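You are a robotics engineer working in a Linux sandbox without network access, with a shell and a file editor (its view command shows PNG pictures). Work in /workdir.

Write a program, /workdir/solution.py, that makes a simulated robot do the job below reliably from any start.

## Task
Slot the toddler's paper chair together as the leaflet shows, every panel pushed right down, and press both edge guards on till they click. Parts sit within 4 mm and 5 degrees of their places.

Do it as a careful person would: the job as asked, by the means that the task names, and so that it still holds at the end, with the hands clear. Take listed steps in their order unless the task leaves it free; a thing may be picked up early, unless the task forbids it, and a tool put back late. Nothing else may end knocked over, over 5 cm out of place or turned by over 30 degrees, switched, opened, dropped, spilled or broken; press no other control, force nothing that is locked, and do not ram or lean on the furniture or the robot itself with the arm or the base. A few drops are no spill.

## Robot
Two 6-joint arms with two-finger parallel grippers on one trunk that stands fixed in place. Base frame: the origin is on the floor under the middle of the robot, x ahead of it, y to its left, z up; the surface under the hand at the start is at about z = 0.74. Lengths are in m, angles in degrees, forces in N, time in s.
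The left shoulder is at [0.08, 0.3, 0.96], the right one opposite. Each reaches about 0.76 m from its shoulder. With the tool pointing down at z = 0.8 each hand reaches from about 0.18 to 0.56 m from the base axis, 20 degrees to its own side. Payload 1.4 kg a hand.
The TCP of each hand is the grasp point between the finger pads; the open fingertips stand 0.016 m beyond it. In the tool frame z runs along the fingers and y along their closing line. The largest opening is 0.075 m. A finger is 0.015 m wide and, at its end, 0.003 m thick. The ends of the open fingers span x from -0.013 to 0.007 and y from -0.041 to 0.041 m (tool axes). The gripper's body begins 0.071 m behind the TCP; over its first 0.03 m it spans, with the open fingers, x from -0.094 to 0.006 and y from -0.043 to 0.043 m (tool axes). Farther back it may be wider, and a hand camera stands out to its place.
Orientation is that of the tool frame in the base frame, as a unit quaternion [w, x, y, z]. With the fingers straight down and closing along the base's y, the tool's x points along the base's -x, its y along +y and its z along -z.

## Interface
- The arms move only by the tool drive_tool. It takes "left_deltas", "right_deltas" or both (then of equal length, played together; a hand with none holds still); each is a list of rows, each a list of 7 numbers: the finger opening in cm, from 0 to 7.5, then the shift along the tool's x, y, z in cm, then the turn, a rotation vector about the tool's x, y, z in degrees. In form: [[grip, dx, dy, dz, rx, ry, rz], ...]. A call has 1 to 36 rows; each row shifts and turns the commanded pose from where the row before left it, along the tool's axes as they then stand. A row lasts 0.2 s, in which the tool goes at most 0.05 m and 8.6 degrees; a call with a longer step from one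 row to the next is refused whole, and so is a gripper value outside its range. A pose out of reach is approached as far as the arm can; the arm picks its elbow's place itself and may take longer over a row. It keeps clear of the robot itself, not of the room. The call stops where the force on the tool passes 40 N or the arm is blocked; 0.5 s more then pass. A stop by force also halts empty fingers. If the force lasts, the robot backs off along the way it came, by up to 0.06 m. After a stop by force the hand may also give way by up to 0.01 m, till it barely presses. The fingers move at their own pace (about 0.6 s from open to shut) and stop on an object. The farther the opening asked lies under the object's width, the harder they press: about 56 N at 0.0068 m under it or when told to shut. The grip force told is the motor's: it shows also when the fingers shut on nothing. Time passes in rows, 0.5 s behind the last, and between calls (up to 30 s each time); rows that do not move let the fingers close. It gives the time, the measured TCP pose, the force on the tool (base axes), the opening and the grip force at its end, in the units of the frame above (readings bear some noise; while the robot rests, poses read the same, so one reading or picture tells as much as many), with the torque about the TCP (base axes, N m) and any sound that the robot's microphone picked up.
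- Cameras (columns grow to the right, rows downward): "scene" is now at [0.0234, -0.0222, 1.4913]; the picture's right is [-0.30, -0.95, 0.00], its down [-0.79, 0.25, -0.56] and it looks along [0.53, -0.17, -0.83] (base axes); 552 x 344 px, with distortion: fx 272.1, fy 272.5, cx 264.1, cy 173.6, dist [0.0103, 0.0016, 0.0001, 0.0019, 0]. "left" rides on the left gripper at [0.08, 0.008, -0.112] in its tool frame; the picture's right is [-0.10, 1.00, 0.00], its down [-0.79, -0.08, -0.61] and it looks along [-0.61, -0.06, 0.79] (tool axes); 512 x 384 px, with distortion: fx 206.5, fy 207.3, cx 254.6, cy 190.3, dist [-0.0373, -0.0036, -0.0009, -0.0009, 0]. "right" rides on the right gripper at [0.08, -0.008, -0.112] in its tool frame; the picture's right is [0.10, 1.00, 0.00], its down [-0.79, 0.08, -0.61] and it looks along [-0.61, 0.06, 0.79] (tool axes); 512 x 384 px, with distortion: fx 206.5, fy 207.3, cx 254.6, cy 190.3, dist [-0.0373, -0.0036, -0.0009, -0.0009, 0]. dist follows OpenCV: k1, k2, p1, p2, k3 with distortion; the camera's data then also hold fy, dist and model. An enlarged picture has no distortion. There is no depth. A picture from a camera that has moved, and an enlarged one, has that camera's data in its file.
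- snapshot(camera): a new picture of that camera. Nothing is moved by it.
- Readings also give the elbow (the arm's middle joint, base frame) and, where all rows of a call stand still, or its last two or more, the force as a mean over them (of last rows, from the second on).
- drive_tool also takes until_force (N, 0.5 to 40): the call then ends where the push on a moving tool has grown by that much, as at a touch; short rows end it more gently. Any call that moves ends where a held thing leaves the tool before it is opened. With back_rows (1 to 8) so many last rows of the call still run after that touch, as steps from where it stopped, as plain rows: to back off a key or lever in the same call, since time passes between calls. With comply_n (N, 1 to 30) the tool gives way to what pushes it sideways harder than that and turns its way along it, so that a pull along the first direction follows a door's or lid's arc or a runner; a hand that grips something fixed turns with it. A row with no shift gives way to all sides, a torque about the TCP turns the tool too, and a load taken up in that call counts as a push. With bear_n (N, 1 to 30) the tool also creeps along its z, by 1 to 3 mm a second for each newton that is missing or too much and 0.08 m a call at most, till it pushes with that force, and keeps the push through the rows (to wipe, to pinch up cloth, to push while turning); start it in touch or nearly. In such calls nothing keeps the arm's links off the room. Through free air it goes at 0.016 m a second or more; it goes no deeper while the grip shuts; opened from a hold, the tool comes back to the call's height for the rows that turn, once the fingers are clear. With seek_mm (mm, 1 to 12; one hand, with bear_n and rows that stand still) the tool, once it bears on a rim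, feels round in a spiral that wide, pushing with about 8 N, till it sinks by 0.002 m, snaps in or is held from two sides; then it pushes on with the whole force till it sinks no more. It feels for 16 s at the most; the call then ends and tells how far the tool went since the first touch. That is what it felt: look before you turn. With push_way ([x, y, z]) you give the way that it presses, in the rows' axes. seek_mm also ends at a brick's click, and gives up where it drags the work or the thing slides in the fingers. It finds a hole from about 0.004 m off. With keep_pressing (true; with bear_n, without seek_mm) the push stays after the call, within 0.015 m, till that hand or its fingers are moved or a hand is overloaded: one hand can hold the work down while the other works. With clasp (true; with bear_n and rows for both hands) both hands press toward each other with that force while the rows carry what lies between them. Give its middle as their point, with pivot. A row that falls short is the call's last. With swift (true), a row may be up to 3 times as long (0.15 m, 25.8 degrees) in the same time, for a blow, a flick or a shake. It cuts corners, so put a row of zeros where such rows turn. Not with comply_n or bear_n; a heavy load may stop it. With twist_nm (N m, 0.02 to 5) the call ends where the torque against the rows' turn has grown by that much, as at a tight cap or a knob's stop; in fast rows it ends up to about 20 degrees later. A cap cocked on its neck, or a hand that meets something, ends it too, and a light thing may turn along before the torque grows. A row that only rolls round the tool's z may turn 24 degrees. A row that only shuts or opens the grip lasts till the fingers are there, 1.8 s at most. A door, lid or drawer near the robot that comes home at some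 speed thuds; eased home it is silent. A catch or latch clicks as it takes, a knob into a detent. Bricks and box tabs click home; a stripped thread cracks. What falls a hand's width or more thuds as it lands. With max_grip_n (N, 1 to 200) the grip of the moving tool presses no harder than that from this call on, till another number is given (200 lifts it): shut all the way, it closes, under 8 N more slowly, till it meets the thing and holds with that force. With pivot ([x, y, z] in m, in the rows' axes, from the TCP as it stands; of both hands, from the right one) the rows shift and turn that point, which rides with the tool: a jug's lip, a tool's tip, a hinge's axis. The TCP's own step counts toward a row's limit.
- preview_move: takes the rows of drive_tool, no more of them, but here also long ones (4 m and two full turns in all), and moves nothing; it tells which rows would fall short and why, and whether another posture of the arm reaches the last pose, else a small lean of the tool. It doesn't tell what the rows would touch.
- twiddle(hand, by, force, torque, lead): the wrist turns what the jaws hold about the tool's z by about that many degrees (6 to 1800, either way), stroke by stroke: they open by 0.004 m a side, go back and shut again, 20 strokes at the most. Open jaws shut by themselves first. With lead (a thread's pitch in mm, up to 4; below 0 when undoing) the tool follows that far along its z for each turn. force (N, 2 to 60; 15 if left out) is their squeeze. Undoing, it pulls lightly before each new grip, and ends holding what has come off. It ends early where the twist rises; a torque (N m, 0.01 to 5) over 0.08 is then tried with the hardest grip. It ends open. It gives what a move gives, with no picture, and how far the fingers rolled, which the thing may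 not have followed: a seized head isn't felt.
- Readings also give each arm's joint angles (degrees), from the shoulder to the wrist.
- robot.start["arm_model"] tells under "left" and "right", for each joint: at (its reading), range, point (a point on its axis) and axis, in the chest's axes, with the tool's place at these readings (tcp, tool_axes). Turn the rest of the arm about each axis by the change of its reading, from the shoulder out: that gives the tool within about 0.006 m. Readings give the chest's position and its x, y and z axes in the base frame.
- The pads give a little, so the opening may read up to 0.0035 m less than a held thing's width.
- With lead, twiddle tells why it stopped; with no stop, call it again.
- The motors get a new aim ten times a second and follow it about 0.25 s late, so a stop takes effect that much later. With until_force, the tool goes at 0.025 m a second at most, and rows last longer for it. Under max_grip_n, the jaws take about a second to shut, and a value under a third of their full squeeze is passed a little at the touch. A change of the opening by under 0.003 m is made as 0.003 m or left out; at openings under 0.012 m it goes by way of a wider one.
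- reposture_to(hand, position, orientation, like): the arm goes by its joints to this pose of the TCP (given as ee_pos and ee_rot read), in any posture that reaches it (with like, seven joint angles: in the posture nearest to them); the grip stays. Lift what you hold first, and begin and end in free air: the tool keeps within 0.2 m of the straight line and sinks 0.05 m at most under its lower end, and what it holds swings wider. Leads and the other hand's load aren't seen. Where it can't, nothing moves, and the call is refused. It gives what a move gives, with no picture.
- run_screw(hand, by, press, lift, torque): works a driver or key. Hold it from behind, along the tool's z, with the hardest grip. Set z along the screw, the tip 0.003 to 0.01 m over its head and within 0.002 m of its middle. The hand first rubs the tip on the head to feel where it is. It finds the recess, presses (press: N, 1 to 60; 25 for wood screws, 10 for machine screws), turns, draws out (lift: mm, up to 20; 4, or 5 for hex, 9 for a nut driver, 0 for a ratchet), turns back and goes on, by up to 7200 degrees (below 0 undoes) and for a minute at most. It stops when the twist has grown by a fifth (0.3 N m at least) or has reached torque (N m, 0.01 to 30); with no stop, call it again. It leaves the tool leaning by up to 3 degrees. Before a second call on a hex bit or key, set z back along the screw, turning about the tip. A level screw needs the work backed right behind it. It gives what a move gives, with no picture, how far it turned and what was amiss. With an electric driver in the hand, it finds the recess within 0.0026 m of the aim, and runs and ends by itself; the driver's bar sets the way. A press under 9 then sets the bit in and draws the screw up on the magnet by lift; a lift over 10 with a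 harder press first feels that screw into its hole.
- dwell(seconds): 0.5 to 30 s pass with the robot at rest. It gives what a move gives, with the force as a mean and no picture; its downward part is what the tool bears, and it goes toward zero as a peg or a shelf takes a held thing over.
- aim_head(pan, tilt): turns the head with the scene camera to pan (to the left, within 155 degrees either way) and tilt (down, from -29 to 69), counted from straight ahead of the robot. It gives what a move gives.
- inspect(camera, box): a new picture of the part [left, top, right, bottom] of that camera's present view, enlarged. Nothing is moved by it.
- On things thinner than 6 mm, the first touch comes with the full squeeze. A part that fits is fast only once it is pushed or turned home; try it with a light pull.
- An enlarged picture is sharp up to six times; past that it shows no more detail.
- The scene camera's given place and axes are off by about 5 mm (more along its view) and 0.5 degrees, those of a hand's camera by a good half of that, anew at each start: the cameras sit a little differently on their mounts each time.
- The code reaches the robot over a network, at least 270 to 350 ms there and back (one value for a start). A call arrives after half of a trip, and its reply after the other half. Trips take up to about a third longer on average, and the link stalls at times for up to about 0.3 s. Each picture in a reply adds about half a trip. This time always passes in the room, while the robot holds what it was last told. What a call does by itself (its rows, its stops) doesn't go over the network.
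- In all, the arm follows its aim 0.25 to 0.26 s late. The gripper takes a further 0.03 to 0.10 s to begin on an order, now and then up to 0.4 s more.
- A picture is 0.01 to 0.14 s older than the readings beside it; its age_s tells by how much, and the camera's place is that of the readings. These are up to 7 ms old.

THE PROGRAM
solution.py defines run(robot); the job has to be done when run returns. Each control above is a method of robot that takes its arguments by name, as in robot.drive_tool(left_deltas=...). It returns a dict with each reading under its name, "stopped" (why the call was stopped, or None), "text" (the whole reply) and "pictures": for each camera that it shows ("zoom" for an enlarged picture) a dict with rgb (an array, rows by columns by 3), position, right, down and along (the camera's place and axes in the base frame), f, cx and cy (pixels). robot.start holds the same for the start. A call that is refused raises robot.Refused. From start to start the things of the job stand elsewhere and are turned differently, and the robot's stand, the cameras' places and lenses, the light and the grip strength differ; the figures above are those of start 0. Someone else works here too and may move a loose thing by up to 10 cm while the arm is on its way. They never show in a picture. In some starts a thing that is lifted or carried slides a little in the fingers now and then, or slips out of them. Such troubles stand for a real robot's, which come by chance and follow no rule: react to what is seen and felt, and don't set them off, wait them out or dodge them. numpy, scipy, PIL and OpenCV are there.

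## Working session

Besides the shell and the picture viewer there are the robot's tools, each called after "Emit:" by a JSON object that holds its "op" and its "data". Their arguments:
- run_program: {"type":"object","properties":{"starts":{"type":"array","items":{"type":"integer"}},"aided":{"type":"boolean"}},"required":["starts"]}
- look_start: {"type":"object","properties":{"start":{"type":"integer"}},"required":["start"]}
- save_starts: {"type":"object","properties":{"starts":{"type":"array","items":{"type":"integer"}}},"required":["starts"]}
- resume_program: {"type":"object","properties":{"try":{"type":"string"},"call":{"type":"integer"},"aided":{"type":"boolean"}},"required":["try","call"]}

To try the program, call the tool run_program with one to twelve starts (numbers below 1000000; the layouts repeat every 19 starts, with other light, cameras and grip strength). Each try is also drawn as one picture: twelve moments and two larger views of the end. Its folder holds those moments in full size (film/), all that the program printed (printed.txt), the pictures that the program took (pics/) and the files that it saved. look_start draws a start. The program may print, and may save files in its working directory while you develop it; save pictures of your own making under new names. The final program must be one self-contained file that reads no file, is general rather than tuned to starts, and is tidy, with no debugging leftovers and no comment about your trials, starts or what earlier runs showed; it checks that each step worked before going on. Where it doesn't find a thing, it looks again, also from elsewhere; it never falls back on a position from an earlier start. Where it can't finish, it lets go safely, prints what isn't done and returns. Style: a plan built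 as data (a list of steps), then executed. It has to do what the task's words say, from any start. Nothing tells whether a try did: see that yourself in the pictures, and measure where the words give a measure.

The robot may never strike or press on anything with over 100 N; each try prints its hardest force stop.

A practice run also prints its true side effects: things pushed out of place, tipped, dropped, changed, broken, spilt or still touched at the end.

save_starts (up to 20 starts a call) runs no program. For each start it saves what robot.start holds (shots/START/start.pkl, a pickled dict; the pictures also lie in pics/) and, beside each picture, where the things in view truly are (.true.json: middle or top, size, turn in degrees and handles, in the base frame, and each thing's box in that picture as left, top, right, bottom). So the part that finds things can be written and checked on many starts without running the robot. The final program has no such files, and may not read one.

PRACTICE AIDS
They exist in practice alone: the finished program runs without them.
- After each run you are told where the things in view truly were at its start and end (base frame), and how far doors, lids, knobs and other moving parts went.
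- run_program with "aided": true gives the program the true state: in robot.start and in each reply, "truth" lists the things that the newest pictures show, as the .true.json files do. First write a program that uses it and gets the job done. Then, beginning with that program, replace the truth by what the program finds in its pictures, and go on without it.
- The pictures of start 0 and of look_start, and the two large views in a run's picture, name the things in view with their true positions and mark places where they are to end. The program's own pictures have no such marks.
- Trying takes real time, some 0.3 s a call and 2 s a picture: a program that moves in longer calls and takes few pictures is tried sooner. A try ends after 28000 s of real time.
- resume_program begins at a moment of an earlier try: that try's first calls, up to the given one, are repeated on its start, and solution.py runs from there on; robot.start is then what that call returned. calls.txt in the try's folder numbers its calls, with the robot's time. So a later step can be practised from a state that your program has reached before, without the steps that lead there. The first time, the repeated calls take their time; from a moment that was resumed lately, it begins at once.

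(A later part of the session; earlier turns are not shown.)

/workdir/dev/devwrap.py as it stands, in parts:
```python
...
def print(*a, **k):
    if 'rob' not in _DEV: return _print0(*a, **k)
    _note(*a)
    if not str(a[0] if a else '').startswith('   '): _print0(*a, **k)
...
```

Emit:
{"op": "run_program", "data": {"starts": [219,221,222,223,224,225,226,228,229,230,233,239], "aided": false}}

```text
start 219: the program ran to its end; ended at 1176 s after 778 calls; force stops 0; side effects: none; picture: runs/032_start219/film.png
truly, at the start (base frame, m): toddler chair frame middle [0.428, -0.059, 0.912], turned -88.0 degrees; slotted cross bar middle [0.374, 0.181, 0.794], turned -8.0 degrees; slotted cross bar middle [0.369, 0.147, 0.794], turned -8.0 degrees; seat rib middle [0.428, 0.276, 0.784], turned -8.0 degrees; seat rib middle [0.423, 0.242, 0.784], turned -8.0 degrees; seat rib middle [0.419, 0.209, 0.784], turned -8.0 degrees; back slat middle [0.398, 0.349, 0.775], turned -8.0 degrees; back slat middle [0.393, 0.315, 0.775], turned -8.0 degrees; back slat middle [0.403, 0.383, 0.775], turned -8.0 degrees; seat channel middle [0.403, -0.249, 0.775], turned 3.0 degrees; seat channel middle [0.408, -0.321, 0.775], turned 3.0 degrees; seat channel middle [0.412, -0.393, 0.775], turned 3.0 degrees; seat channel middle [0.417, -0.464, 0.775], turned 3.0 degrees; edge guard middle [0.233, 0.283, 0.755], turned 169.0 degrees; edge guard middle [0.262, 0.247, 0.757], turned -98.0 degrees; panel stand middle [0.386, 0.265, 0.752], turned -98.0 degrees
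truly, at the end (base frame, m): toddler chair frame middle [0.407, -0.042, 0.912], turned -87.0 degrees; slotted cross bar middle [0.3, -0.047, 0.849], turned -87.0 degrees; seat rib middle [0.373, -0.043, 0.859], turned 3.0 degrees; seat rib middle [0.377, -0.103, 0.859], turned 3.0 degrees; back slat middle [0.49, -0.038, 0.936], turned -87.0 degrees; back slat middle [0.512, -0.037, 0.99], turned -87.0 degrees; back slat middle [0.534, -0.036, 1.044], turned -87.0 degrees; seat channel middle [0.298, -0.047, 0.874], turned 93.0 degrees; seat channel middle [0.348, -0.045, 0.874], turned 93.0 degrees; seat channel middle [0.398, -0.043, 0.874], turned 93.0 degrees; seat channel middle [0.448, -0.04, 0.874], turned 93.0 degrees; edge guard middle [0.532, 0.085, 1.081], turned 94.0 degrees; edge guard middle [0.545, -0.155, 1.081], turned 93.0 degrees; orange t-shirt middle [0.521, 0.668, 0.776], its own corners (two of the hem, then the upper outer ends) [[0.525, 0.589, 0.745], [0.517, 0.661, 0.745], [0.619, 0.717, 0.745], [0.444, 0.613, 0.745]], the middle of its top edge [0.543, 0.752, 0.749], 20% lying open; garment tub middle [0.53, 0.665, 0.782], turned 0.0 degrees; seat board middle [0.41, -0.357, 0.744], turned -87.0 degrees
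The chair is slotted together and both guards have clicked on.

start 221: the program ran to its end; ended at 1258 s after 819 calls; force stops 0; side effects: none; picture: runs/032_start221/film.png
truly, at the start (base frame, m): toddler chair frame middle [0.414, 0.015, 0.912], turned -99.0 degrees; slotted cross bar middle [0.381, 0.25, 0.794], turned -3.0 degrees; slotted cross bar middle [0.379, 0.216, 0.794], turned -3.0 degrees; seat rib middle [0.426, 0.35, 0.784], turned -3.0 degrees; seat rib middle [0.424, 0.316, 0.784], turned -3.0 degrees; seat rib middle [0.423, 0.282, 0.784], turned -3.0 degrees; back slat middle [0.389, 0.419, 0.775], turned -3.0 degrees; back slat middle [0.387, 0.385, 0.775], turned -3.0 degrees; back slat middle [0.39, 0.453, 0.775], turned -3.0 degrees; seat channel middle [0.346, -0.188, 0.771], turned -6.0 degrees; seat channel middle [0.399, -0.301, 0.775], turned 2.0 degrees; seat channel middle [0.401, -0.373, 0.775], turned 2.0 degrees; seat channel middle [0.403, -0.445, 0.775], turned 2.0 degrees; edge guard middle [0.266, 0.353, 0.757], turned -93.0 degrees; edge guard middle [0.263, 0.305, 0.757], turned -93.0 degrees; panel stand middle [0.385, 0.334, 0.752], turned -93.0 degrees
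truly, at the end (base frame, m): toddler chair frame middle [0.413, 0.017, 0.912], turned -93.0 degrees; seat rib middle [0.383, 0.079, 0.859], turned -3.0 degrees; seat rib middle [0.38, 0.019, 0.859], turned -3.0 degrees; seat rib middle [0.377, -0.041, 0.859], turned -3.0 degrees; back slat middle [0.497, 0.013, 0.936], turned -93.0 degrees; back slat middle [0.517, 0.012, 0.99], turned -93.0 degrees; back slat middle [0.539, 0.011, 1.044], turned -93.0 degrees; seat channel middle [0.305, 0.023, 0.874], turned 87.0 degrees; seat channel middle [0.355, 0.02, 0.874], turned 87.0 degrees; seat channel middle [0.404, 0.017, 0.874], turned 87.0 degrees; seat channel middle [0.454, 0.014, 0.874], turned 87.0 degrees; edge guard middle [0.55, 0.131, 1.081], turned 87.0 degrees; edge guard middle [0.539, -0.109, 1.081], turned -93.0 degrees; orange t-shirt middle [0.521, 0.718, 0.776], its own corners (two of the hem, then the upper outer ends) [[0.525, 0.639, 0.745], [0.517, 0.711, 0.745], [0.619, 0.767, 0.745], [0.444, 0.663, 0.745]], the middle of its top edge [0.543, 0.802, 0.749], 20% lying open; panel stand middle [0.385, 0.333, 0.752], turned -93.0 degrees; garment tub middle [0.53, 0.715, 0.782], turned 0.0 degrees
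green slat: the green slat is not in both of its slots
The chair is slotted together and both guards have clicked on.

start 222: the program ran to its end; ended at 1126 s after 725 calls; force stops 0; side effects: none; picture: runs/032_start222/film.png
truly, at the start (base frame, m): toddler chair frame middle [0.48, 0.081, 0.912], turned -99.0 degrees; slotted cross bar middle [0.501, 0.329, 0.794], turned -6.0 degrees; slotted cross bar middle [0.497, 0.295, 0.794], turned -6.0 degrees; seat rib middle [0.551, 0.426, 0.784], turned -6.0 degrees; seat rib middle [0.548, 0.392, 0.784], turned -6.0 degrees; seat rib middle [0.544, 0.359, 0.784], turned -6.0 degrees; back slat middle [0.519, 0.498, 0.775], turned -6.0 degrees; back slat middle [0.515, 0.464, 0.775], turned -6.0 degrees; back slat middle [0.523, 0.532, 0.775], turned -6.0 degrees; seat channel middle [0.504, -0.143, 0.775], turned -6.0 degrees; seat channel middle [0.496, -0.215, 0.775], turned -6.0 degrees; seat channel middle [0.489, -0.286, 0.775], turned -6.0 degrees; seat channel middle [0.452, -0.359, 0.775], turned -8.0 degrees; edge guard middle [0.392, 0.44, 0.757], turned -96.0 degrees; edge guard middle [0.361, 0.391, 0.755], turned 119.0 degrees; seat board middle [0.492, -0.25, 0.744], turned -96.0 degrees
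truly, at the end (base frame, m): toddler chair frame middle [0.417, 0.093, 0.912], turned -93.0 degrees; seat rib middle [0.388, 0.155, 0.859], turned -3.0 degrees; seat rib middle [0.385, 0.095, 0.859], turned -3.0 degrees; seat rib middle [0.382, 0.036, 0.859], turned -3.0 degrees; back slat middle [0.502, 0.088, 0.936], turned -93.0 degrees; back slat middle [0.523, 0.088, 0.99], turned -93.0 degrees; back slat middle [0.545, 0.086, 1.044], turned -93.0 degrees; seat channel middle [0.31, 0.099, 0.874], turned 87.0 degrees; seat channel middle [0.36, 0.097, 0.874], turned 87.0 degrees; seat channel middle [0.41, 0.094, 0.874], turned 87.0 degrees; seat channel middle [0.459, 0.091, 0.874], turned 87.0 degrees; edge guard middle [0.555, 0.206, 1.081], turned -92.0 degrees; edge guard middle [0.543, -0.033, 1.081], turned 88.0 degrees
The chair is slotted together and both guards have clicked on.

start 223: the program ran to its end; ended at 1305 s after 805 calls; force stops 0; side effects: none; picture: runs/032_start223/film.png
truly, at the start (base frame, m): toddler chair frame middle [0.496, 0.012, 0.912], turned -91.0 degrees; slotted cross bar middle [0.485, 0.243, 0.794], turned -9.0 degrees; slotted cross bar middle [0.48, 0.21, 0.794], turned -9.0 degrees; seat rib middle [0.54, 0.338, 0.784], turned -9.0 degrees; seat rib middle [0.535, 0.304, 0.784], turned -9.0 degrees; seat rib middle [0.53, 0.271, 0.784], turned -9.0 degrees; back slat middle [0.511, 0.411, 0.775], turned -9.0 degrees; back slat middle [0.506, 0.378, 0.775], turned -9.0 degrees; back slat middle [0.517, 0.445, 0.775], turned -9.0 degrees; seat channel middle [0.531, -0.22, 0.771], turned 175.0 degrees; seat channel middle [0.497, -0.322, 0.775], turned 0.0 degrees; seat channel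 middle [0.497, -0.394, 0.775], turned 0.0 degrees; seat channel middle [0.497, -0.466, 0.775], turned 0.0 degrees; edge guard middle [0.359, 0.363, 0.755], turned 88.0 degrees; edge guard middle [0.357, 0.308, 0.755], turned 80.0 degrees; seat board middle [0.497, -0.358, 0.744], turned -90.0 degrees
truly, at the end (base frame, m): toddler chair frame middle [0.443, -0.017, 0.912], turned -86.0 degrees; seat rib middle [0.406, 0.041, 0.859], turned 4.0 degrees; seat rib middle [0.41, -0.019, 0.859], turned 4.0 degrees; seat rib middle [0.413, -0.079, 0.859], turned 4.0 degrees; back slat middle [0.526, -0.012, 0.936], turned -86.0 degrees; back slat middle [0.548, -0.01, 0.99], turned -86.0 degrees; back slat middle [0.57, -0.01, 1.044], turned -86.0 degrees; seat channel middle [0.334, -0.024, 0.874], turned -86.0 degrees; seat channel middle [0.385, -0.02, 0.874], turned 94.0 degrees; seat channel middle [0.434, -0.017, 0.874], turned 94.0 degrees; seat channel middle [0.484, -0.015, 0.874], turned 94.0 degrees; edge guard middle [0.567, 0.111, 1.081], turned -87.0 degrees; edge guard middle [0.582, -0.128, 1.081], turned 94.0 degrees
channel: the channel is not where it was
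channel: the channel slipped out of the right hand
guard: the guard slipped out of the left hand
The chair is slotted together and both guards have clicked on.

start 224: the program ran to its end; ended at 1236 s after 759 calls; force stops 0; side effects: none; picture: runs/032_start224/film.png
truly, at the start (base frame, m): toddler chair frame middle [0.475, -0.088, 0.912], turned -97.0 degrees; slotted cross bar middle [0.461, 0.136, 0.794], turned 2.0 degrees; slotted cross bar middle [0.463, 0.102, 0.794], turned 2.0 degrees; seat rib middle [0.497, 0.24, 0.784], turned 2.0 degrees; seat rib middle [0.498, 0.206, 0.784], turned 2.0 degrees; seat rib middle [0.5, 0.172, 0.784], turned 2.0 degrees; back slat middle [0.454, 0.306, 0.775], turned 2.0 degrees; back slat middle [0.456, 0.272, 0.775], turned 2.0 degrees; back slat middle [0.453, 0.34, 0.775], turned 2.0 degrees; seat channel middle [0.44, -0.33, 0.775], turned 6.0 degrees; seat channel middle [0.448, -0.401, 0.775], turned 6.0 degrees; seat channel middle [0.456, -0.473, 0.775], turned 6.0 degrees; seat channel middle [0.47, -0.566, 0.775], turned 19.0 degrees; edge guard middle [0.337, 0.229, 0.757], turned -88.0 degrees; edge guard middle [0.339, 0.181, 0.757], turned -88.0 degrees; panel stand middle [0.458, 0.221, 0.752], turned -88.0 degrees
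truly, at the end (base frame, m): toddler chair frame middle [0.399, -0.082, 0.912], turned -91.0 degrees; seat rib middle [0.366, -0.021, 0.859], turned -1.0 degrees; seat rib middle [0.365, -0.081, 0.859], turned -1.0 degrees; seat rib middle [0.365, -0.141, 0.859], turned -1.0 degrees; back slat middle [0.482, -0.083, 0.936], turned -91.0 degrees; back slat middle [0.504, -0.083, 0.99], turned -91.0 degrees; back slat middle [0.526, -0.084, 1.044], turned -91.0 degrees; seat channel middle [0.29, -0.08, 0.874], turned 89.0 degrees; seat channel middle [0.341, -0.082, 0.874], turned 89.0 degrees; seat channel middle [0.39, -0.082, 0.874], turned 89.0 degrees; seat channel middle [0.441, -0.082, 0.874], turned 89.0 degrees; edge guard middle [0.532, 0.037, 1.081], turned -91.0 degrees; edge guard middle [0.529, -0.203, 1.081], turned -91.0 degrees; seat board middle [0.452, -0.437, 0.744], turned -84.0 degrees; orange t-shirt middle [0.571, 0.618, 0.776], its own corners (two of the hem, then the upper outer ends) [[0.575, 0.539, 0.745], [0.567, 0.611, 0.745], [0.669, 0.667, 0.745], [0.494, 0.563, 0.745]], the middle of its top edge [0.593, 0.702, 0.749], 20% lying open
front bar: the front bar slipped out of the left hand
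The chair is slotted together and both guards have clicked on.

start 225: the program ran to its end; ended at 1228 s after 780 calls; force stops 0; side effects: none; picture: runs/032_start225/film.png
truly, at the start (base frame, m): toddler chair frame middle [0.493, 0.143, 0.912], turned -89.0 degrees; slotted cross bar middle [0.514, 0.347, 0.794], turned -1.0 degrees; slotted cross bar middle [0.513, 0.313, 0.794], turned -1.0 degrees; seat rib middle [0.556, 0.448, 0.784], turned -1.0 degrees; seat rib middle [0.555, 0.414, 0.784], turned -1.0 degrees; seat rib middle [0.554, 0.38, 0.784], turned -1.0 degrees; back slat middle [0.517, 0.517, 0.775], turned -1.0 degrees; back slat middle [0.517, 0.483, 0.775], turned -1.0 degrees; back slat middle [0.518, 0.551, 0.775], turned -1.0 degrees; seat channel middle [0.474, -0.103, 0.771], turned -173.0 degrees; seat channel middle [0.499, -0.223, 0.775], turned 1.0 degrees; seat channel middle [0.501, -0.295, 0.775], turned 1.0 degrees; seat channel middle [0.502, -0.367, 0.775], turned 1.0 degrees; edge guard middle [0.416, 0.433, 0.755], turned 71.0 degrees; edge guard middle [0.368, 0.394, 0.755], turned -176.0 degrees; seat board middle [0.5, -0.259, 0.744], turned -89.0 degrees
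truly, at the end (base frame, m): toddler chair frame middle [0.415, 0.104, 0.912], turned -96.0 degrees; seat rib middle [0.387, 0.167, 0.859], turned -6.0 degrees; seat rib middle [0.381, 0.107, 0.859], turned -6.0 degrees; seat rib middle [0.376, 0.047, 0.859], turned -6.0 degrees; back slat middle [0.497, 0.095, 0.936], turned -96.0 degrees; back slat middle [0.519, 0.093, 0.99], turned -96.0 degrees; back slat middle [0.541, 0.09, 1.044], turned -96.0 degrees; seat channel middle [0.308, 0.115, 0.874], turned -96.0 degrees; seat channel middle [0.356, 0.11, 0.874], turned 84.0 degrees; seat channel middle [0.406, 0.104, 0.874], turned 84.0 degrees; seat channel middle [0.455, 0.1, 0.874], turned 84.0 degrees; edge guard middle [0.557, 0.21, 1.081], turned 85.0 degrees; edge guard middle [0.534, -0.029, 1.081], turned 85.0 degrees; panel stand middle [0.516, 0.431, 0.752], turned -91.0 degrees
The chair is slotted together and both guards have clicked on.

start 226: the program ran to its end; ended at 1214 s after 776 calls; force stops 0; side effects: none; picture: runs/032_start226/film.png
truly, at the start (base frame, m): toddler chair frame middle [0.444, 0.027, 0.912], turned -75.0 degrees; slotted cross bar middle [0.383, 0.307, 0.794], turned 2.0 degrees; slotted cross bar middle [0.384, 0.273, 0.794], turned 2.0 degrees; seat rib middle [0.419, 0.41, 0.784], turned 2.0 degrees; seat rib middle [0.42, 0.376, 0.784], turned 2.0 degrees; seat rib middle [0.422, 0.342, 0.784], turned 2.0 degrees; back slat middle [0.376, 0.476, 0.775], turned 2.0 degrees; back slat middle [0.378, 0.442, 0.775], turned 2.0 degrees; back slat middle [0.375, 0.51, 0.775], turned 2.0 degrees; seat channel middle [0.407, -0.203, 0.775], turned -7.0 degrees; seat channel middle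 [0.398, -0.274, 0.775], turned -7.0 degrees; seat channel middle [0.39, -0.346, 0.775], turned -7.0 degrees; seat channel middle [0.381, -0.417, 0.775], turned -7.0 degrees; edge guard middle [0.268, 0.398, 0.755], turned -91.0 degrees; edge guard middle [0.243, 0.339, 0.755], turned 10.0 degrees; seat board middle [0.394, -0.31, 0.744], turned -97.0 degrees
truly, at the end (base frame, m): toddler chair frame middle [0.419, 0.022, 0.912], turned -84.0 degrees; seat rib middle [0.38, 0.079, 0.859], turned 6.0 degrees; seat rib middle [0.386, 0.019, 0.859], turned 6.0 degrees; seat rib middle [0.392, -0.041, 0.859], turned 6.0 degrees; back slat middle [0.502, 0.031, 0.936], turned -84.0 degrees; back slat middle [0.523, 0.032, 0.99], turned -84.0 degrees; back slat middle [0.545, 0.034, 1.044], turned -84.0 degrees; seat channel middle [0.312, 0.011, 0.874], turned 96.0 degrees; seat channel middle [0.362, 0.017, 0.874], turned 96.0 degrees; seat channel middle [0.41, 0.021, 0.874], turned 95.0 degrees; seat channel middle [0.461, 0.025, 0.874], turned 96.0 degrees; edge guard middle [0.539, 0.154, 1.081], turned 95.0 degrees; edge guard middle [0.562, -0.085, 1.081], turned 97.0 degrees; panel stand middle [0.38, 0.391, 0.752], turned -88.0 degrees; orange t-shirt middle [0.521, 0.768, 0.776], its own corners (two of the hem, then the upper outer ends) [[0.525, 0.689, 0.745], [0.517, 0.761, 0.745], [0.619, 0.817, 0.745], [0.444, 0.713, 0.745]], the middle of its top edge [0.543, 0.852, 0.749], 20% lying open; seat board middle [0.394, -0.31, 0.744], turned -97.0 degrees
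The chair is slotted together and both guards have clicked on.

start 228: the program ran to its end; ended at 1172 s after 723 calls; force stops 0; side effects: none; picture: runs/032_start228/film.png
truly, at the start (base frame, m): toddler chair frame middle [0.41, -0.103, 0.912], turned -81.0 degrees; slotted cross bar middle [0.401, 0.132, 0.794], turned -4.0 degrees; slotted cross bar middle [0.398, 0.098, 0.794], turned -4.0 degrees; seat rib middle [0.449, 0.231, 0.784], turned -4.0 degrees; seat rib middle [0.446, 0.197, 0.784], turned -4.0 degrees; seat rib middle [0.443, 0.163, 0.784], turned -4.0 degrees; back slat middle [0.414, 0.302, 0.775], turned -4.0 degrees; back slat middle [0.411, 0.268, 0.775], turned -4.0 degrees; back slat middle [0.417, 0.336, 0.775], turned -4.0 degrees; seat channel middle [0.406, -0.315, 0.775], turned -5.0 degrees; seat channel middle [0.4, -0.387, 0.775], turned -5.0 degrees; seat channel middle [0.393, -0.458, 0.775], turned -5.0 degrees; seat channel middle [0.386, -0.53, 0.775], turned -5.0 degrees; edge guard middle [0.277, 0.244, 0.755], turned 25.0 degrees; edge guard middle [0.278, 0.171, 0.755], turned -66.0 degrees; panel stand middle [0.408, 0.217, 0.752], turned -94.0 degrees
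truly, at the end (base frame, m): toddler chair frame middle [0.406, -0.094, 0.912], turned -84.0 degrees; seat rib middle [0.366, -0.038, 0.859], turned 6.0 degrees; seat rib middle [0.372, -0.098, 0.859], turned 6.0 degrees; seat rib middle [0.378, -0.158, 0.859], turned 6.0 degrees; back slat middle [0.488, -0.086, 0.936], turned -84.0 degrees; back slat middle [0.51, -0.084, 0.99], turned -84.0 degrees; back slat middle [0.532, -0.083, 1.044], turned -84.0 degrees; seat channel middle [0.297, -0.106, 0.874], turned 96.0 degrees; seat channel middle [0.347, -0.1, 0.874], turned 96.0 degrees; seat channel middle [0.397, -0.096, 0.874], turned 96.0 degrees; seat channel middle [0.446, -0.091, 0.874], turned 96.0 degrees; edge guard middle [0.524, 0.038, 1.081], turned 95.0 degrees; edge guard middle [0.548, -0.201, 1.081], turned 95.0 degrees; seat board middle [0.396, -0.422, 0.744], turned -95.0 degrees; orange t-shirt middle [0.521, 0.618, 0.776], its own corners (two of the hem, then the upper outer ends) [[0.525, 0.539, 0.745], [0.517, 0.611, 0.745], [0.619, 0.667, 0.745], [0.444, 0.563, 0.745]], the middle of its top edge [0.543, 0.702, 0.749], 20% lying open; garment tub middle [0.53, 0.615, 0.782], turned 0.0 degrees
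The chair is slotted together and both guards have clicked on.

start 229: the program ran to its end; ended at 1192 s after 757 calls; force stops 0; side effects: none; picture: runs/032_start229/film.png
truly, at the start (base frame, m): toddler chair frame middle [0.572, -0.097, 0.912], turned -111.0 degrees; slotted cross bar middle [0.54, 0.154, 0.794], turned -3.0 degrees; slotted cross bar middle [0.538, 0.12, 0.794], turned -3.0 degrees; seat rib middle [0.586, 0.254, 0.784], turned -3.0 degrees; seat rib middle [0.584, 0.22, 0.784], turned -3.0 degrees; seat rib middle [0.582, 0.186, 0.784], turned -3.0 degrees; back slat middle [0.55, 0.324, 0.775], turned -3.0 degrees; back slat middle [0.548, 0.29, 0.775], turned -3.0 degrees; back slat middle [0.552, 0.358, 0.775], turned -3.0 degrees; seat channel middle [0.548, -0.308, 0.771], turned 2.0 degrees; seat channel middle [0.564, -0.415, 0.775], turned -1.0 degrees; seat channel middle [0.563, -0.487, 0.775], turned -1.0 degrees; seat channel middle [0.562, -0.559, 0.775], turned -1.0 degrees; edge guard middle [0.426, 0.259, 0.757], turned -93.0 degrees; edge guard middle [0.423, 0.211, 0.757], turned -93.0 degrees; panel stand middle [0.545, 0.239, 0.752], turned -93.0 degrees
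truly, at the end (base frame, m): toddler chair frame middle [0.45, -0.076, 0.912], turned -89.0 degrees; seat rib middle [0.416, -0.017, 0.859], turned 1.0 degrees; seat rib middle [0.417, -0.077, 0.859], turned 1.0 degrees; seat rib middle [0.418, -0.137, 0.859], turned 1.0 degrees; back slat middle [0.533, -0.076, 0.936], turned -89.0 degrees; back slat middle [0.555, -0.075, 0.99], turned -89.0 degrees; back slat middle [0.577, -0.075, 1.044], turned -89.0 degrees; seat channel middle [0.342, -0.078, 0.874], turned 91.0 degrees; seat channel middle [0.392, -0.078, 0.874], turned 91.0 degrees; seat channel middle [0.442, -0.076, 0.874], turned 91.0 degrees; seat channel middle [0.492, -0.076, 0.874], turned 91.0 degrees; edge guard middle [0.58, 0.046, 1.081], turned 91.0 degrees; edge guard middle [0.584, -0.194, 1.081], turned -89.0 degrees
The chair is slotted together and both guards have clicked on.

start 230: the program ran to its end; ended at 1095 s after 696 calls; force stops 0; side effects: none; picture: runs/032_start230/film.png
truly, at the start (base frame, m): toddler chair frame middle [0.413, -0.021, 0.912], turned -81.0 degrees; slotted cross bar middle [0.389, 0.244, 0.794], turned -10.0 degrees; slotted cross bar middle [0.384, 0.21, 0.794], turned -10.0 degrees; seat rib middle [0.446, 0.337, 0.784], turned -10.0 degrees; seat rib middle [0.441, 0.304, 0.784], turned -10.0 degrees; seat rib middle [0.435, 0.27, 0.784], turned -10.0 degrees; back slat middle [0.419, 0.411, 0.775], turned -10.0 degrees; back slat middle [0.413, 0.377, 0.775], turned -10.0 degrees; back slat middle [0.425, 0.444, 0.775], turned -10.0 degrees; seat channel middle [0.4, -0.22, 0.775], turned -1.0 degrees; seat channel middle [0.399, -0.292, 0.775], turned -1.0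 degrees; seat channel middle [0.398, -0.364, 0.775], turned -1.0 degrees; seat channel middle [0.398, -0.453, 0.775], turned 177.0 degrees; edge guard middle [0.288, 0.361, 0.757], turned -100.0 degrees; edge guard middle [0.271, 0.298, 0.755], turned -99.0 degrees; panel stand middle [0.404, 0.327, 0.752], turned -100.0 degrees
truly, at the end (base frame, m): toddler chair frame middle [0.415, -0.023, 0.912], turned -81.0 degrees; seat rib middle [0.372, 0.032, 0.859], turned 9.0 degrees; seat rib middle [0.382, -0.028, 0.859], turned 9.0 degrees; seat rib middle [0.391, -0.087, 0.859], turned 9.0 degrees; back slat middle [0.496, -0.01, 0.936], turned -81.0 degrees; back slat middle [0.518, -0.006, 0.99], turned -81.0 degrees; back slat middle [0.54, -0.003, 1.044], turned -81.0 degrees; seat channel middle [0.308, -0.039, 0.874], turned 99.0 degrees; seat channel middle [0.357, -0.032, 0.874], turned 99.0 degrees; seat channel middle [0.405, -0.024, 0.874], turned 99.0 degrees; seat channel middle [0.456, -0.017, 0.874], turned -81.0 degrees; edge guard middle [0.526, 0.116, 1.081], turned 99.0 degrees; edge guard middle [0.563, -0.121, 1.081], turned 99.0 degrees; orange t-shirt middle [0.521, 0.718, 0.776], its own corners (two of the hem, then the upper outer ends) [[0.525, 0.639, 0.745], [0.517, 0.711, 0.745], [0.619, 0.767, 0.745], [0.444, 0.663, 0.745]], the middle of its top edge [0.543, 0.802, 0.749], 20% lying open; garment tub middle [0.53, 0.715, 0.782], turned 0.0 degrees; seat board middle [0.398, -0.328, 0.744], turned -91.0 degrees
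The chair is slotted together and both guards have clicked on.

start 233: the program ran to its end; ended at 1195 s after 766 calls; force stops 0; side effects: none; picture: runs/032_start233/film.png
truly, at the start (base frame, m): toddler chair frame middle [0.481, 0.047, 0.912], turned -91.0 degrees; slotted cross bar middle [0.474, 0.299, 0.794], turned -14.0 degrees; slotted cross bar middle [0.466, 0.266, 0.794], turned -14.0 degrees; seat rib middle [0.537, 0.388, 0.784], turned -14.0 degrees; seat rib middle [0.529, 0.355, 0.784], turned -14.0 degrees; seat rib middle [0.521, 0.322, 0.784], turned -14.0 degrees; back slat middle [0.514, 0.464, 0.775], turned -14.0 degrees; back slat middle [0.506, 0.431, 0.775], turned -14.0 degrees; back slat middle [0.522, 0.497, 0.775], turned -14.0 degrees; seat channel middle [0.479, -0.132, 0.771], turned 5.0 degrees; seat channel middle [0.49, -0.249, 0.775], turned 0.0 degrees; seat channel middle [0.49, -0.321, 0.775], turned 0.0 degrees; seat channel middle [0.475, -0.438, 0.774], turned -22.0 degrees; edge guard middle [0.361, 0.424, 0.755], turned -159.0 degrees; edge guard middle [0.369, 0.375, 0.757], turned -104.0 degrees; seat board middle [0.49, -0.285, 0.744], turned -90.0 degrees
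truly, at the end (base frame, m): toddler chair frame middle [0.425, 0.065, 0.912], turned -87.0 degrees; seat rib middle [0.389, 0.123, 0.859], turned 3.0 degrees; seat rib middle [0.392, 0.063, 0.859], turned 3.0 degrees; seat rib middle [0.395, 0.002, 0.859], turned 3.0 degrees; back slat middle [0.508, 0.069, 0.936], turned -87.0 degrees; back slat middle [0.53, 0.07, 0.99], turned -87.0 degrees; back slat middle [0.552, 0.071, 1.044], turned -87.0 degrees; seat channel middle [0.317, 0.058, 0.874], turned 93.0 degrees; seat channel middle [0.366, 0.061, 0.874], turned 93.0 degrees; seat channel middle [0.416, 0.064, 0.874], turned 93.0 degrees; seat channel middle [0.466, 0.067, 0.874], turned 93.0 degrees; edge guard middle [0.55, 0.192, 1.081], turned 93.0 degrees; edge guard middle [0.563, -0.048, 1.081], turned 93.0 degrees
channel: the channel is not where it was
The chair is slotted together and both guards have clicked on.

start 239: the program ran to its end; ended at 1586 s after 995 calls; force stops 0; side effects: none; picture: runs/032_start239/film.png
truly, at the start (base frame, m): toddler chair frame middle [0.492, -0.004, 0.912], turned -87.0 degrees; slotted cross bar middle [0.441, 0.235, 0.794], turned -4.0 degrees; slotted cross bar middle [0.438, 0.201, 0.794], turned -4.0 degrees; seat rib middle [0.487, 0.334, 0.784], turned -4.0 degrees; seat rib middle [0.485, 0.3, 0.784], turned -4.0 degrees; seat rib middle [0.483, 0.266, 0.784], turned -4.0 degrees; back slat middle [0.452, 0.404, 0.775], turned -4.0 degrees; back slat middle [0.449, 0.37, 0.775], turned -4.0 degrees; back slat middle [0.454, 0.438, 0.775], turned -4.0 degrees; seat channel middle [0.459, -0.224, 0.775], turned -1.0 degrees; seat channel middle [0.457, -0.296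, 0.775], turned -1.0 degrees; seat channel middle [0.455, -0.368, 0.775], turned -1.0 degrees; seat channel middle [0.454, -0.44, 0.775], turned -1.0 degrees; edge guard middle [0.327, 0.34, 0.757], turned -94.0 degrees; edge guard middle [0.324, 0.292, 0.757], turned -94.0 degrees; panel stand middle [0.446, 0.319, 0.752], turned -94.0 degrees
truly, at the end (base frame, m): toddler chair frame middle [0.433, -0.003, 0.912], turned -87.0 degrees; seat rib middle [0.397, 0.056, 0.859], turned 3.0 degrees; seat rib middle [0.4, -0.004, 0.859], turned 3.0 degrees; seat rib middle [0.402, -0.064, 0.859], turned 2.0 degrees; back slat middle [0.517, 0.0, 0.936], turned -87.0 degrees; back slat middle [0.539, 0.001, 0.99], turned -87.0 degrees; back slat middle [0.561, 0.003, 1.044], turned -87.0 degrees; seat channel middle [0.325, -0.007, 0.874], turned 93.0 degrees; seat channel middle [0.375, -0.005, 0.874], turned 93.0 degrees; seat channel middle [0.425, -0.003, 0.874], turned 93.0 degrees; seat channel middle [0.474, 0.0, 0.874], turned 93.0 degrees; edge guard middle [0.558, 0.123, 1.081], turned -87.0 degrees; edge guard middle [0.57, -0.117, 1.081], turned 93.0 degrees; panel stand middle [0.446, 0.319, 0.752], turned -94.0 degrees; orange t-shirt middle [0.571, 0.718, 0.776], its own corners (two of the hem, then the upper outer ends) [[0.575, 0.639, 0.745], [0.567, 0.711, 0.745], [0.669, 0.767, 0.745], [0.494, 0.663, 0.745]], the middle of its top edge [0.593, 0.802, 0.749], 20% lying open
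guard: the guard slipped out of the left hand
guard: the left hand does not come to rest in its place
The chair is slotted together and both guards have clicked on.
```

```bash
cd /workdir/dev; cmp ../solution.py final_030.py && echo same
cat > chk_more.py <<'EOF'
D={219:".407 -.042 -87|.3 -.047 .849 -87;.373 -.043 .859 3;.377 -.103 .859 3;.49 -.038 .936 -87;.512 -.037 .99 -87;.534 -.036 1.044 -87;.298 -.047 .874 93;.348 -.045 .874 93;.398 -.043 .874 93;.448 -.04 .874 93;.532 .085 1.081 94;.545 -.155 1.081 93",
221:".413 .017 -93|.383 .079 .859 -3;.38 .019 .859 -3;.377 -.041 .859 -3;.497 .013 .936 -93;.517 .012 .99 -93;.539 .011 1.044 -93;.305 .023 .874 87;.355 .02 .874 87;.404 .017 .874 87;.454 .014 .874 87;.55 .131 1.081 87;.539 -.109 1.081 -93",
222:".417 .093 -93|.388 .155 .859 -3;.385 .095 .859 -3;.382 .036 .859 -3;.502 .088 .936 -93;.523 .088 .99 -93;.545 .086 1.044 -93;.31 .099 .874 87;.36 .097 .874 87;.41 .094 .874 87;.459 .091 .874 87;.555 .206 1.081 -92;.543 -.033 1.081 88",
223:".443 -.017 -86|.406 .041 .859 4;.41 -.019 .859 4;.413 -.079 .859 4;.526 -.012 .936 -86;.548 -.01 .99 -86;.57 -.01 1.044 -86;.334 -.024 .874 -86;.385 -.02 .874 94;.434 -.017 .874 94;.484 -.015 .874 94;.567 .111 1.081 -87;.582 -.128 1.081 94",
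224:".399 -.082 -91|.366 -.021 .859 -1;.365 -.081 .859 -1;.365 -.141 .859 -1;.482 -.083 .936 -91;.504 -.083 .99 -91;.526 -.084 1.044 -91;.29 -.08 .874 89;.341 -.082 .874 89;.39 -.082 .874 89;.441 -.082 .874 89;.532 .037 1.081 -91;.529 -.203 1.081 -91",
225:".415 .104 -96|.387 .167 .859 -6;.381 .107 .859 -6;.376 .047 .859 -6;.497 .095 .936 -96;.519 .093 .99 -96;.541 .09 1.044 -96;.308 .115 .874 -96;.356 .11 .874 84;.406 .104 .874 84;.455 .1 .874 84;.557 .21 1.081 85;.534 -.029 1.081 85",
226:".419 .022 -84|.38 .079 .859 6;.386 .019 .859 6;.392 -.041 .859 6;.502 .031 .936 -84;.523 .032 .99 -84;.545 .034 1.044 -84;.312 .011 .874 96;.362 .017 .874 96;.41 .021 .874 95;.461 .025 .874 96;.539 .154 1.081 95;.562 -.085 1.081 97",
228:".406 -.094 -84|.366 -.038 .859 6;.372 -.098 .859 6;.378 -.158 .859 6;.488 -.086 .936 -84;.51 -.084 .99 -84;.532 -.083 1.044 -84;.297 -.106 .874 96;.347 -.1 .874 96;.397 -.096 .874 96;.446 -.091 .874 96;.524 .038 1.081 95;.548 -.201 1.081 95",
229:".45 -.076 -89|.416 -.017 .859 1;.417 -.077 .859 1;.418 -.137 .859 1;.533 -.076 .936 -89;.555 -.075 .99 -89;.577 -.075 1.044 -89;.342 -.078 .874 91;.392 -.078 .874 91;.442 -.076 .874 91;.492 -.076 .874 91;.58 .046 1.081 91;.584 -.194 1.081 -89",
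230:".415 -.023 -81|.372 .032 .859 9;.382 -.028 .859 9;.391 -.087 .859 9;.496 -.01 .936 -81;.518 -.006 .99 -81;.54 -.003 1.044 -81;.308 -.039 .874 99;.357 -.032 .874 99;.405 -.024 .874 99;.456 -.017 .874 -81;.526 .116 1.081 99;.563 -.121 1.081 99",
233:".425 .065 -87|.389 .123 .859 3;.392 .063 .859 3;.395 .002 .859 3;.508 .069 .936 -87;.53 .07 .99 -87;.552 .071 1.044 -87;.317 .058 .874 93;.366 .061 .874 93;.416 .064 .874 93;.466 .067 .874 93;.55 .192 1.081 93;.563 -.048 1.081 93",
239:".433 -.003 -87|.397 .056 .859 3;.4 -.004 .859 3;.402 -.064 .859 2;.517 0 .936 -87;.539 .001 .99 -87;.561 .003 1.044 -87;.325 -.007 .874 93;.375 -.005 .874 93;.425 -.003 .874 93;.474 0 .874 93;.558 .123 1.081 -87;.57 -.117 1.081 93"}
EOF
python3 chk.py; ls ../runs/032_start239 ../runs/032_start239/film; cat ../runs/032_start239/printed.txt
```

```text
same
219 parts 12 worst mm 1.5 worst deg 1.0
221 parts 12 worst mm 1.5 worst deg 0.0
222 parts 12 worst mm 2.0 worst deg 1.0
223 parts 12 worst mm 1.9 worst deg 1.0
224 parts 12 worst mm 1.5 worst deg 0.0
225 parts 12 worst mm 1.5 worst deg 1.0
226 parts 12 worst mm 2.1 worst deg 1.0
228 parts 12 worst mm 2.5 worst deg 1.0
229 parts 12 worst mm 1.5 worst deg 0.0
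230 parts 12 worst mm 1.7 worst deg 0.0
233 parts 12 worst mm 1.5 worst deg 0.0
239 parts 12 worst mm 1.8 worst deg 1.0
../runs/032_start239:
calls.txt
film
film.png
pics
printed.txt
solution.py

../runs/032_start239/film:
00_0s.png
01_69s.png
02_102s.png
03_164s.png
04_265s.png
05_413s.png
06_575s.png
07_792s.png
08_955s.png
09_1194s.png
10_1398s.png
11_1586s.png
guard: the guard slipped out of the left hand
guard: the left hand does not come to rest in its place
The chair is slotted together and both guards have clicked on.
```

View /workdir/runs/032_start239/film.png

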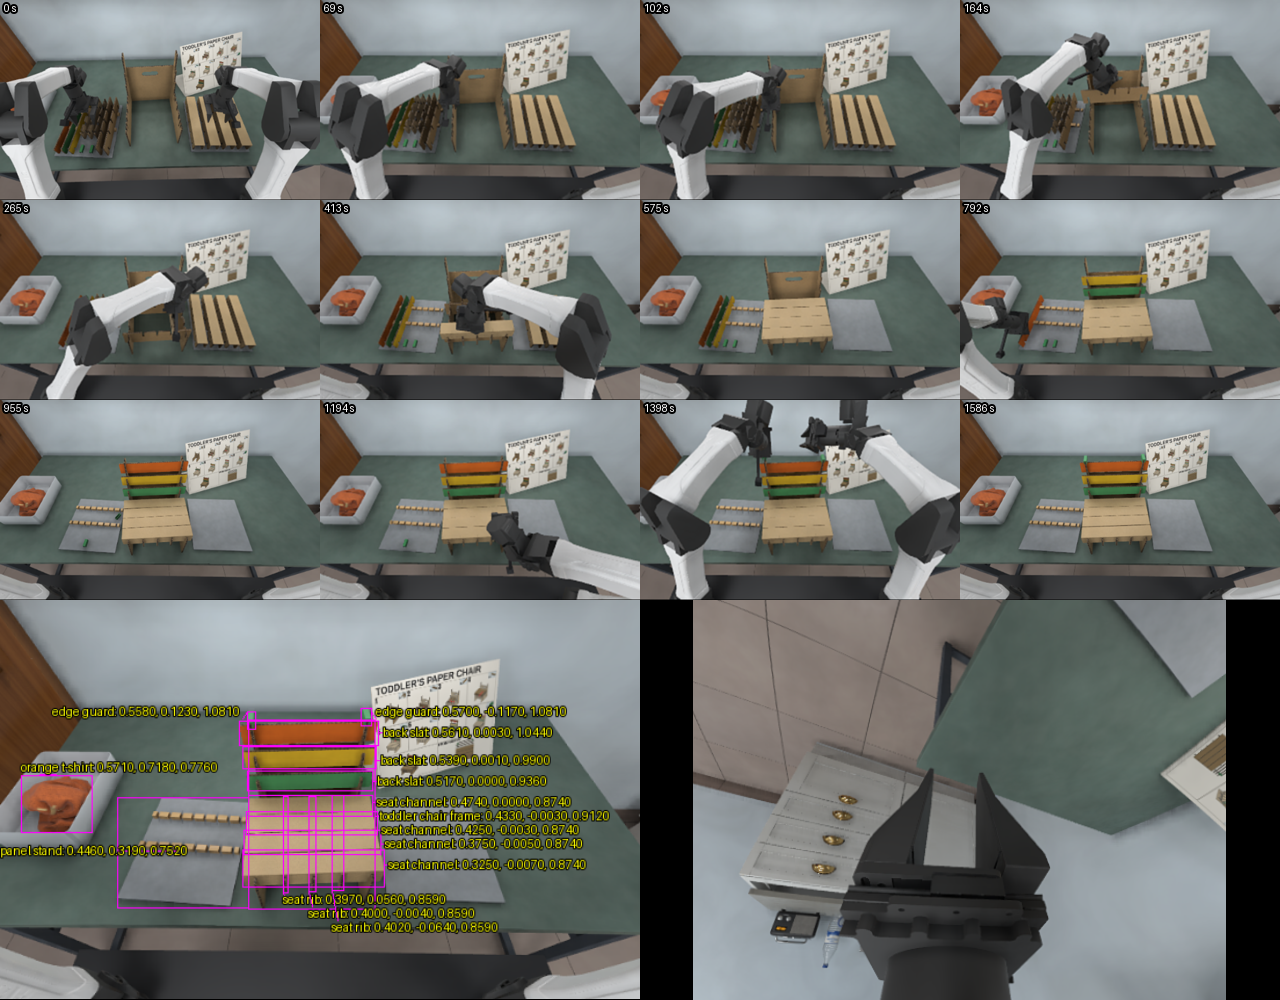

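```bash
cd /workdir; python3 - <<'EOF'
import glob
from PIL import Image, ImageDraw
ds=sorted(glob.glob('runs/032_start*'))
ims=[]
for d in ds:
    f=sorted(glob.glob(d+'/film/11_*'))[0]
    im=Image.open(f).convert('RGB'); ims.append((d,im))
print(ims[0][1].size)
w,h=480,300
M=Image.new('RGB',(w*3,h*4))
for i,(d,im) in enumerate(ims):
    t=im.resize((w,h),Image.LANCZOS); ImageDraw.Draw(t).text((4,4),d[-3:],fill='yellow'); M.paste(t,(i%3*w,i//3*h))
M.save('pics/ends032.png')
EOF
head -5 runs/032_start239/calls.txt | cut -c1-250; for d in runs/032_start*; do echo $d snap $(grep -ci "snap\b\|click" $d/calls.txt) thud $(grep -ci "thud" $d/calls.txt); done
grep -n -i "start [0-9]\|trial\|earlier run\|layout\|TODO\|debug\|truth" solution.py | head
```

```text
(640, 400)
1 3.4 s drive_tool
2 3.7 s snapshot
3 4.5 s snapshot
4 6.2 s aim_head
5 6.6 s snapshot
runs/032_start219 snap 0 thud 0
runs/032_start221 snap 0 thud 0
runs/032_start222 snap 0 thud 0
runs/032_start223 snap 0 thud 0
runs/032_start224 snap 0 thud 0
runs/032_start225 snap 0 thud 0
runs/032_start226 snap 0 thud 0
runs/032_start228 snap 0 thud 0
runs/032_start229 snap 0 thud 0
runs/032_start230 snap 0 thud 0
runs/032_start233 snap 0 thud 0
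runs/032_start239 snap 0 thud 0
1221:        trial = path[:int(np.ceil(marks[0]))] + stretch + path[int(marks[1]) + 1:]
1222:        if cost(trial) < cost(path) and clear(stretch):
1223:            path = trial
```

View /workdir/pics/ends032.png

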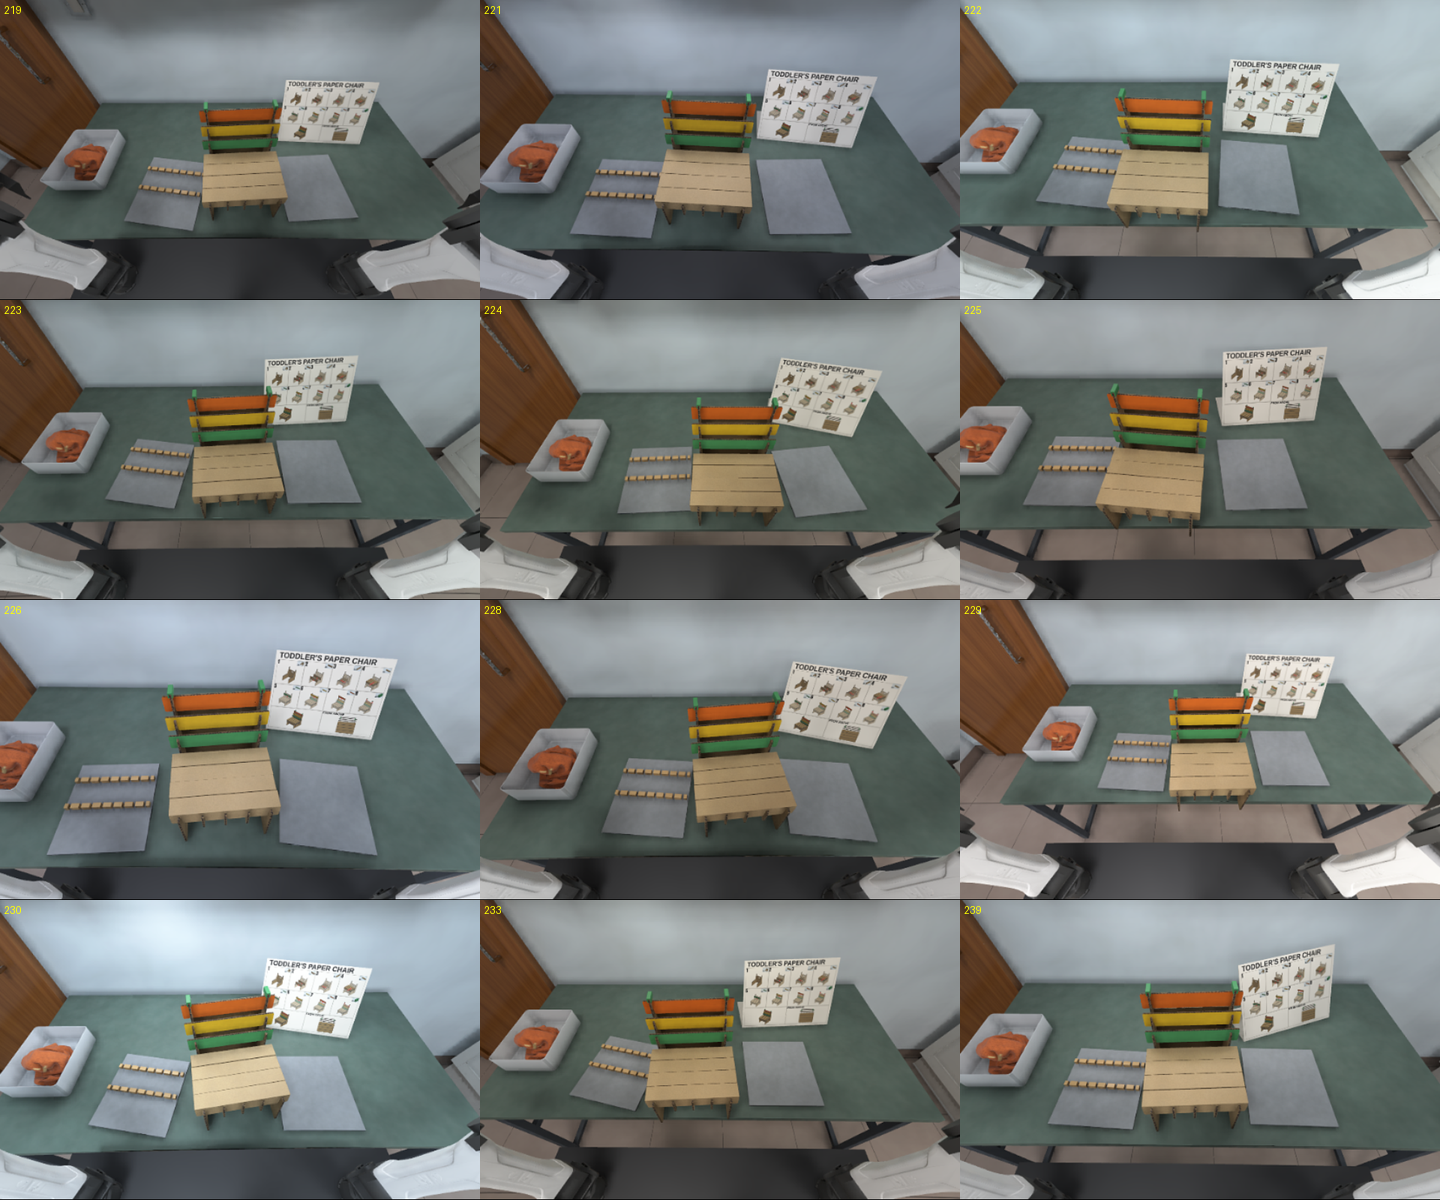

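```bash
cd /workdir; sed -n 1,70p solution.py; echo ......; sed -n 2700,2829p solution.py
```

```text
"""Slots the toddler's paper chair together and presses its two edge guards on.

Every part is found by fitting its outline to pictures of the head and hand cameras.
The same fit tells where a hand and what it holds truly are, and steers them.
"""
import collections
import contextlib
import functools
import itertools

import cv2
import numpy as np
from scipy.linalg import block_diag
from scipy.spatial.transform import Rotation

cv2.setNumThreads(1)

MM = 0.001
DEG = np.pi / 180
X, Y, Z = np.eye(3)


# ---------------------------------------------------------------- poses

def pose(turn=None, at=None):
    """A 4 x 4 pose from a rotation (matrix or vector) and a position."""
    T = np.eye(4)
    if turn is not None:
        turn = np.asarray(turn, float)
        T[:3, :3] = turn if turn.ndim == 2 else cv2.Rodrigues(turn)[0]
    if at is not None:
        T[:3, 3] = at
    return T


def shift(at):
    return pose(None, at)


def inverse(T):
    return pose(T[:3, :3].T, -T[:3, :3].T @ T[:3, 3])


def apply(T, points):
    return np.asarray(points) @ T[:3, :3].T + T[:3, 3]


def turn_of(T):
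    return Rotation.from_matrix(T[:3, :3]).as_rotvec()


def twist(A, B):
    """Shift and turn that lead from pose A to pose B, in the axes of A."""
    D = inverse(A) @ B
    return np.r_[D[:3, 3], turn_of(D)]


def moved(T, step):
    return T @ pose(step[3:], step[:3])


def heading(T):
    return np.arctan2(T[1, 0], T[0, 0])


def unit(v):
    return v / np.maximum(np.linalg.norm(v, axis=-1, keepdims=True), 1e-12)


def spread(shift_mm, turn_deg):
......
    for _ in range(3):
        goal = best_frame_pose(cell, [s for s in PLAN if s.place is not None and not cell.placed(s.part, s.place)])
        if goal is None:
            return
        drag_frame(cell, goal)


# ---------------------------------------------------------------- the plan

def still_there(cell, step):
    """Whether the scene camera shows the part of a step in its place; the seat hides bars and ribs."""
    part = cell.placed(step.part, step.place)
    if not part or part.shape in (BAR, RIB):
        return bool(part)
    probe, others = Body(part.name, part.shape, part.T), [body for body in cell.things if body is not part]
    view = cell.head_view(part.corners())
    share = match(Freedom([probe], probe.T, spread([1, 1, 2], 0.6)), [view], [probe], others, (0.3, 1), 0.8)
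    if share < 0.45 and part.shape is GUARD:
        part.on = None
    return share > 0.45 and height_off(cell, probe, step.place) < 3.2 * MM


def check_chair(cell, *_):
    """With the hands clear, looks every part over, and sees to one that is not in its place any more."""
    for hand in cell.hands:
        hand.park()
    cell.survey()
    for step in PLAN:
        if step.place is not None and not still_there(cell, step):
            step.do(cell, step.part, step.place)
            step_back(cell)


Step = collections.namedtuple("Step", "part do place")
TRIES = 7
MISHAPS = Trouble, Clicked, ValueError, IndexError  # the latter two come from searches that find nothing
PLAN = [
    Step("frame", place_frame, None),
    Step("rear bar", slot_in, in_chair(BAR_X[1], 0, 109, 90)),
    Step("frame", place_frame, None),
    Step("front bar", slot_in, in_chair(BAR_X[0], 0, 109, 90)),
    Step("right rib", slot_in, in_chair(-33.5, RIB_Y[0], 119)),
    Step("middle rib", slot_in, in_chair(-33.5, RIB_Y[1], 119)),
    Step("left rib", slot_in, in_chair(-33.5, RIB_Y[2], 119)),
    *(Step("channel", slot_in, in_chair(x, 0, 133.5, 90)) for x in CHANNEL_X),
    *(Step(f"{colour} slat", slot_slat, in_chair(x, 0, foot + 10, -90))
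      for colour, x, foot in zip(("green", "yellow", "red"), SLAT_X, SLAT_FOOT)),
    *(Step("guard", put_guard_on, in_chair(131.5, y, 340.5)) for y in (-SIDE_Y, SIDE_Y)),
    Step("whole chair", check_chair, None),
]


def shed(cell, hand):
    """Lowers and lets go a part that slipped and was caught again in some unknown way."""
    poses = np.array([raised(hand.where(), -depth) for depth in np.arange(0, 0.2, 0.01)])
    free = np.cumprod(hand.ease((poses, 0.075, cell.obstacles(hand))) > 10).sum()
    hand.straight(poses[max(0, free - 2)], until_force=8)
    hand.grip(0.075)


def step_back(cell):
    """Takes the hands out of the way: upward, but backward from astride a slat."""
    for hand in cell.hands:
        if not hand.load and not hand.opening and hand.tells("opening") > 3 * MM and hand.grip(0) > 3 * MM:
            shed(cell, hand)
        if not hand.parked() and hand.watching is None:
            with contextlib.suppress(Trouble):
                if abs(hand.where()[2, 1]) > 0.7 and not hand.load:
                    hand.withdraw(-0.05 * hand.where()[:3, 2], until_force=20)
                else:
                    hand.rise(0.06, until_force=20)
    first, second = sorted(cell.hands, key=lambda hand: hand.watching is None)
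    with contextlib.suppress(Trouble):
        first.park()
    second.park()
    first.park()


def set_aside(cell, hand):
    """Puts what a hand still holds down on a free part of the table."""
    part = hand.load
    xs, ys = np.arange(cell.edge + 0.1, 0.62, 0.04), np.arange(-0.6, 0.6, 0.04)
    places = np.array([pose(Z * yaw * DEG, [x, y, 0]) @ pose(rest[:3, :3])
                       for rest, x, y, yaw in itertools.product((RESTS[0], part.T), xs, ys, range(0, 360, 30))])
    places[:, 2, 3] = TABLE_TOP + 0.015 - carried(places, part.shape.corners)[..., 2].min(1)
    obstacles, poses = cell.fixtures(part), places @ inverse(hand.hold)
    ease = np.minimum(hand.ease((poses, hand.width + 0.012, obstacles)),
                      clearance(carried(places, part.shape.balls), part.shape.balls[:, 3], obstacles) / MM)
    if ease.max() < 0:
        raise Trouble(f"no free place is found for the {part.name}")
    hand.travel(raised(poses[ease.argmax()], 0.02))
    hand.straight(raised(poses[ease.argmax()], -0.015), until_force=8)
    let_go(hand, None)


def carry_out(cell, step):
    """Does a step; after a trouble, steps back, finds everything anew and tries again."""
    misses = 0
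    for attempt in range(TRIES):
        try:
            if attempt:
                step_back(cell)
                cell.survey()
            step.do(cell, step.part, step.place)
            return True
        except MISHAPS as trouble:
            print(f"{step.part}: {trouble}")
            misses += attempt and isinstance(trouble, Missing)
            if misses == 2:
                break
    return False


def give_up(cell, steps):
    for hand in cell.hands:
        with contextlib.suppress(*MISHAPS):
            step_back(cell)
            if hand.load:
                set_aside(cell, hand)
                step_back(cell)
    print("Not done:", ", ".join(step.part for step in steps))


def run(robot):
    cell = Cell(robot)
    cell.open_view()
    for index, step in enumerate(PLAN):
        if not carry_out(cell, step):
            return give_up(cell, PLAN[index:])
    print("The chair is slotted together and both guards have clicked on.")
```

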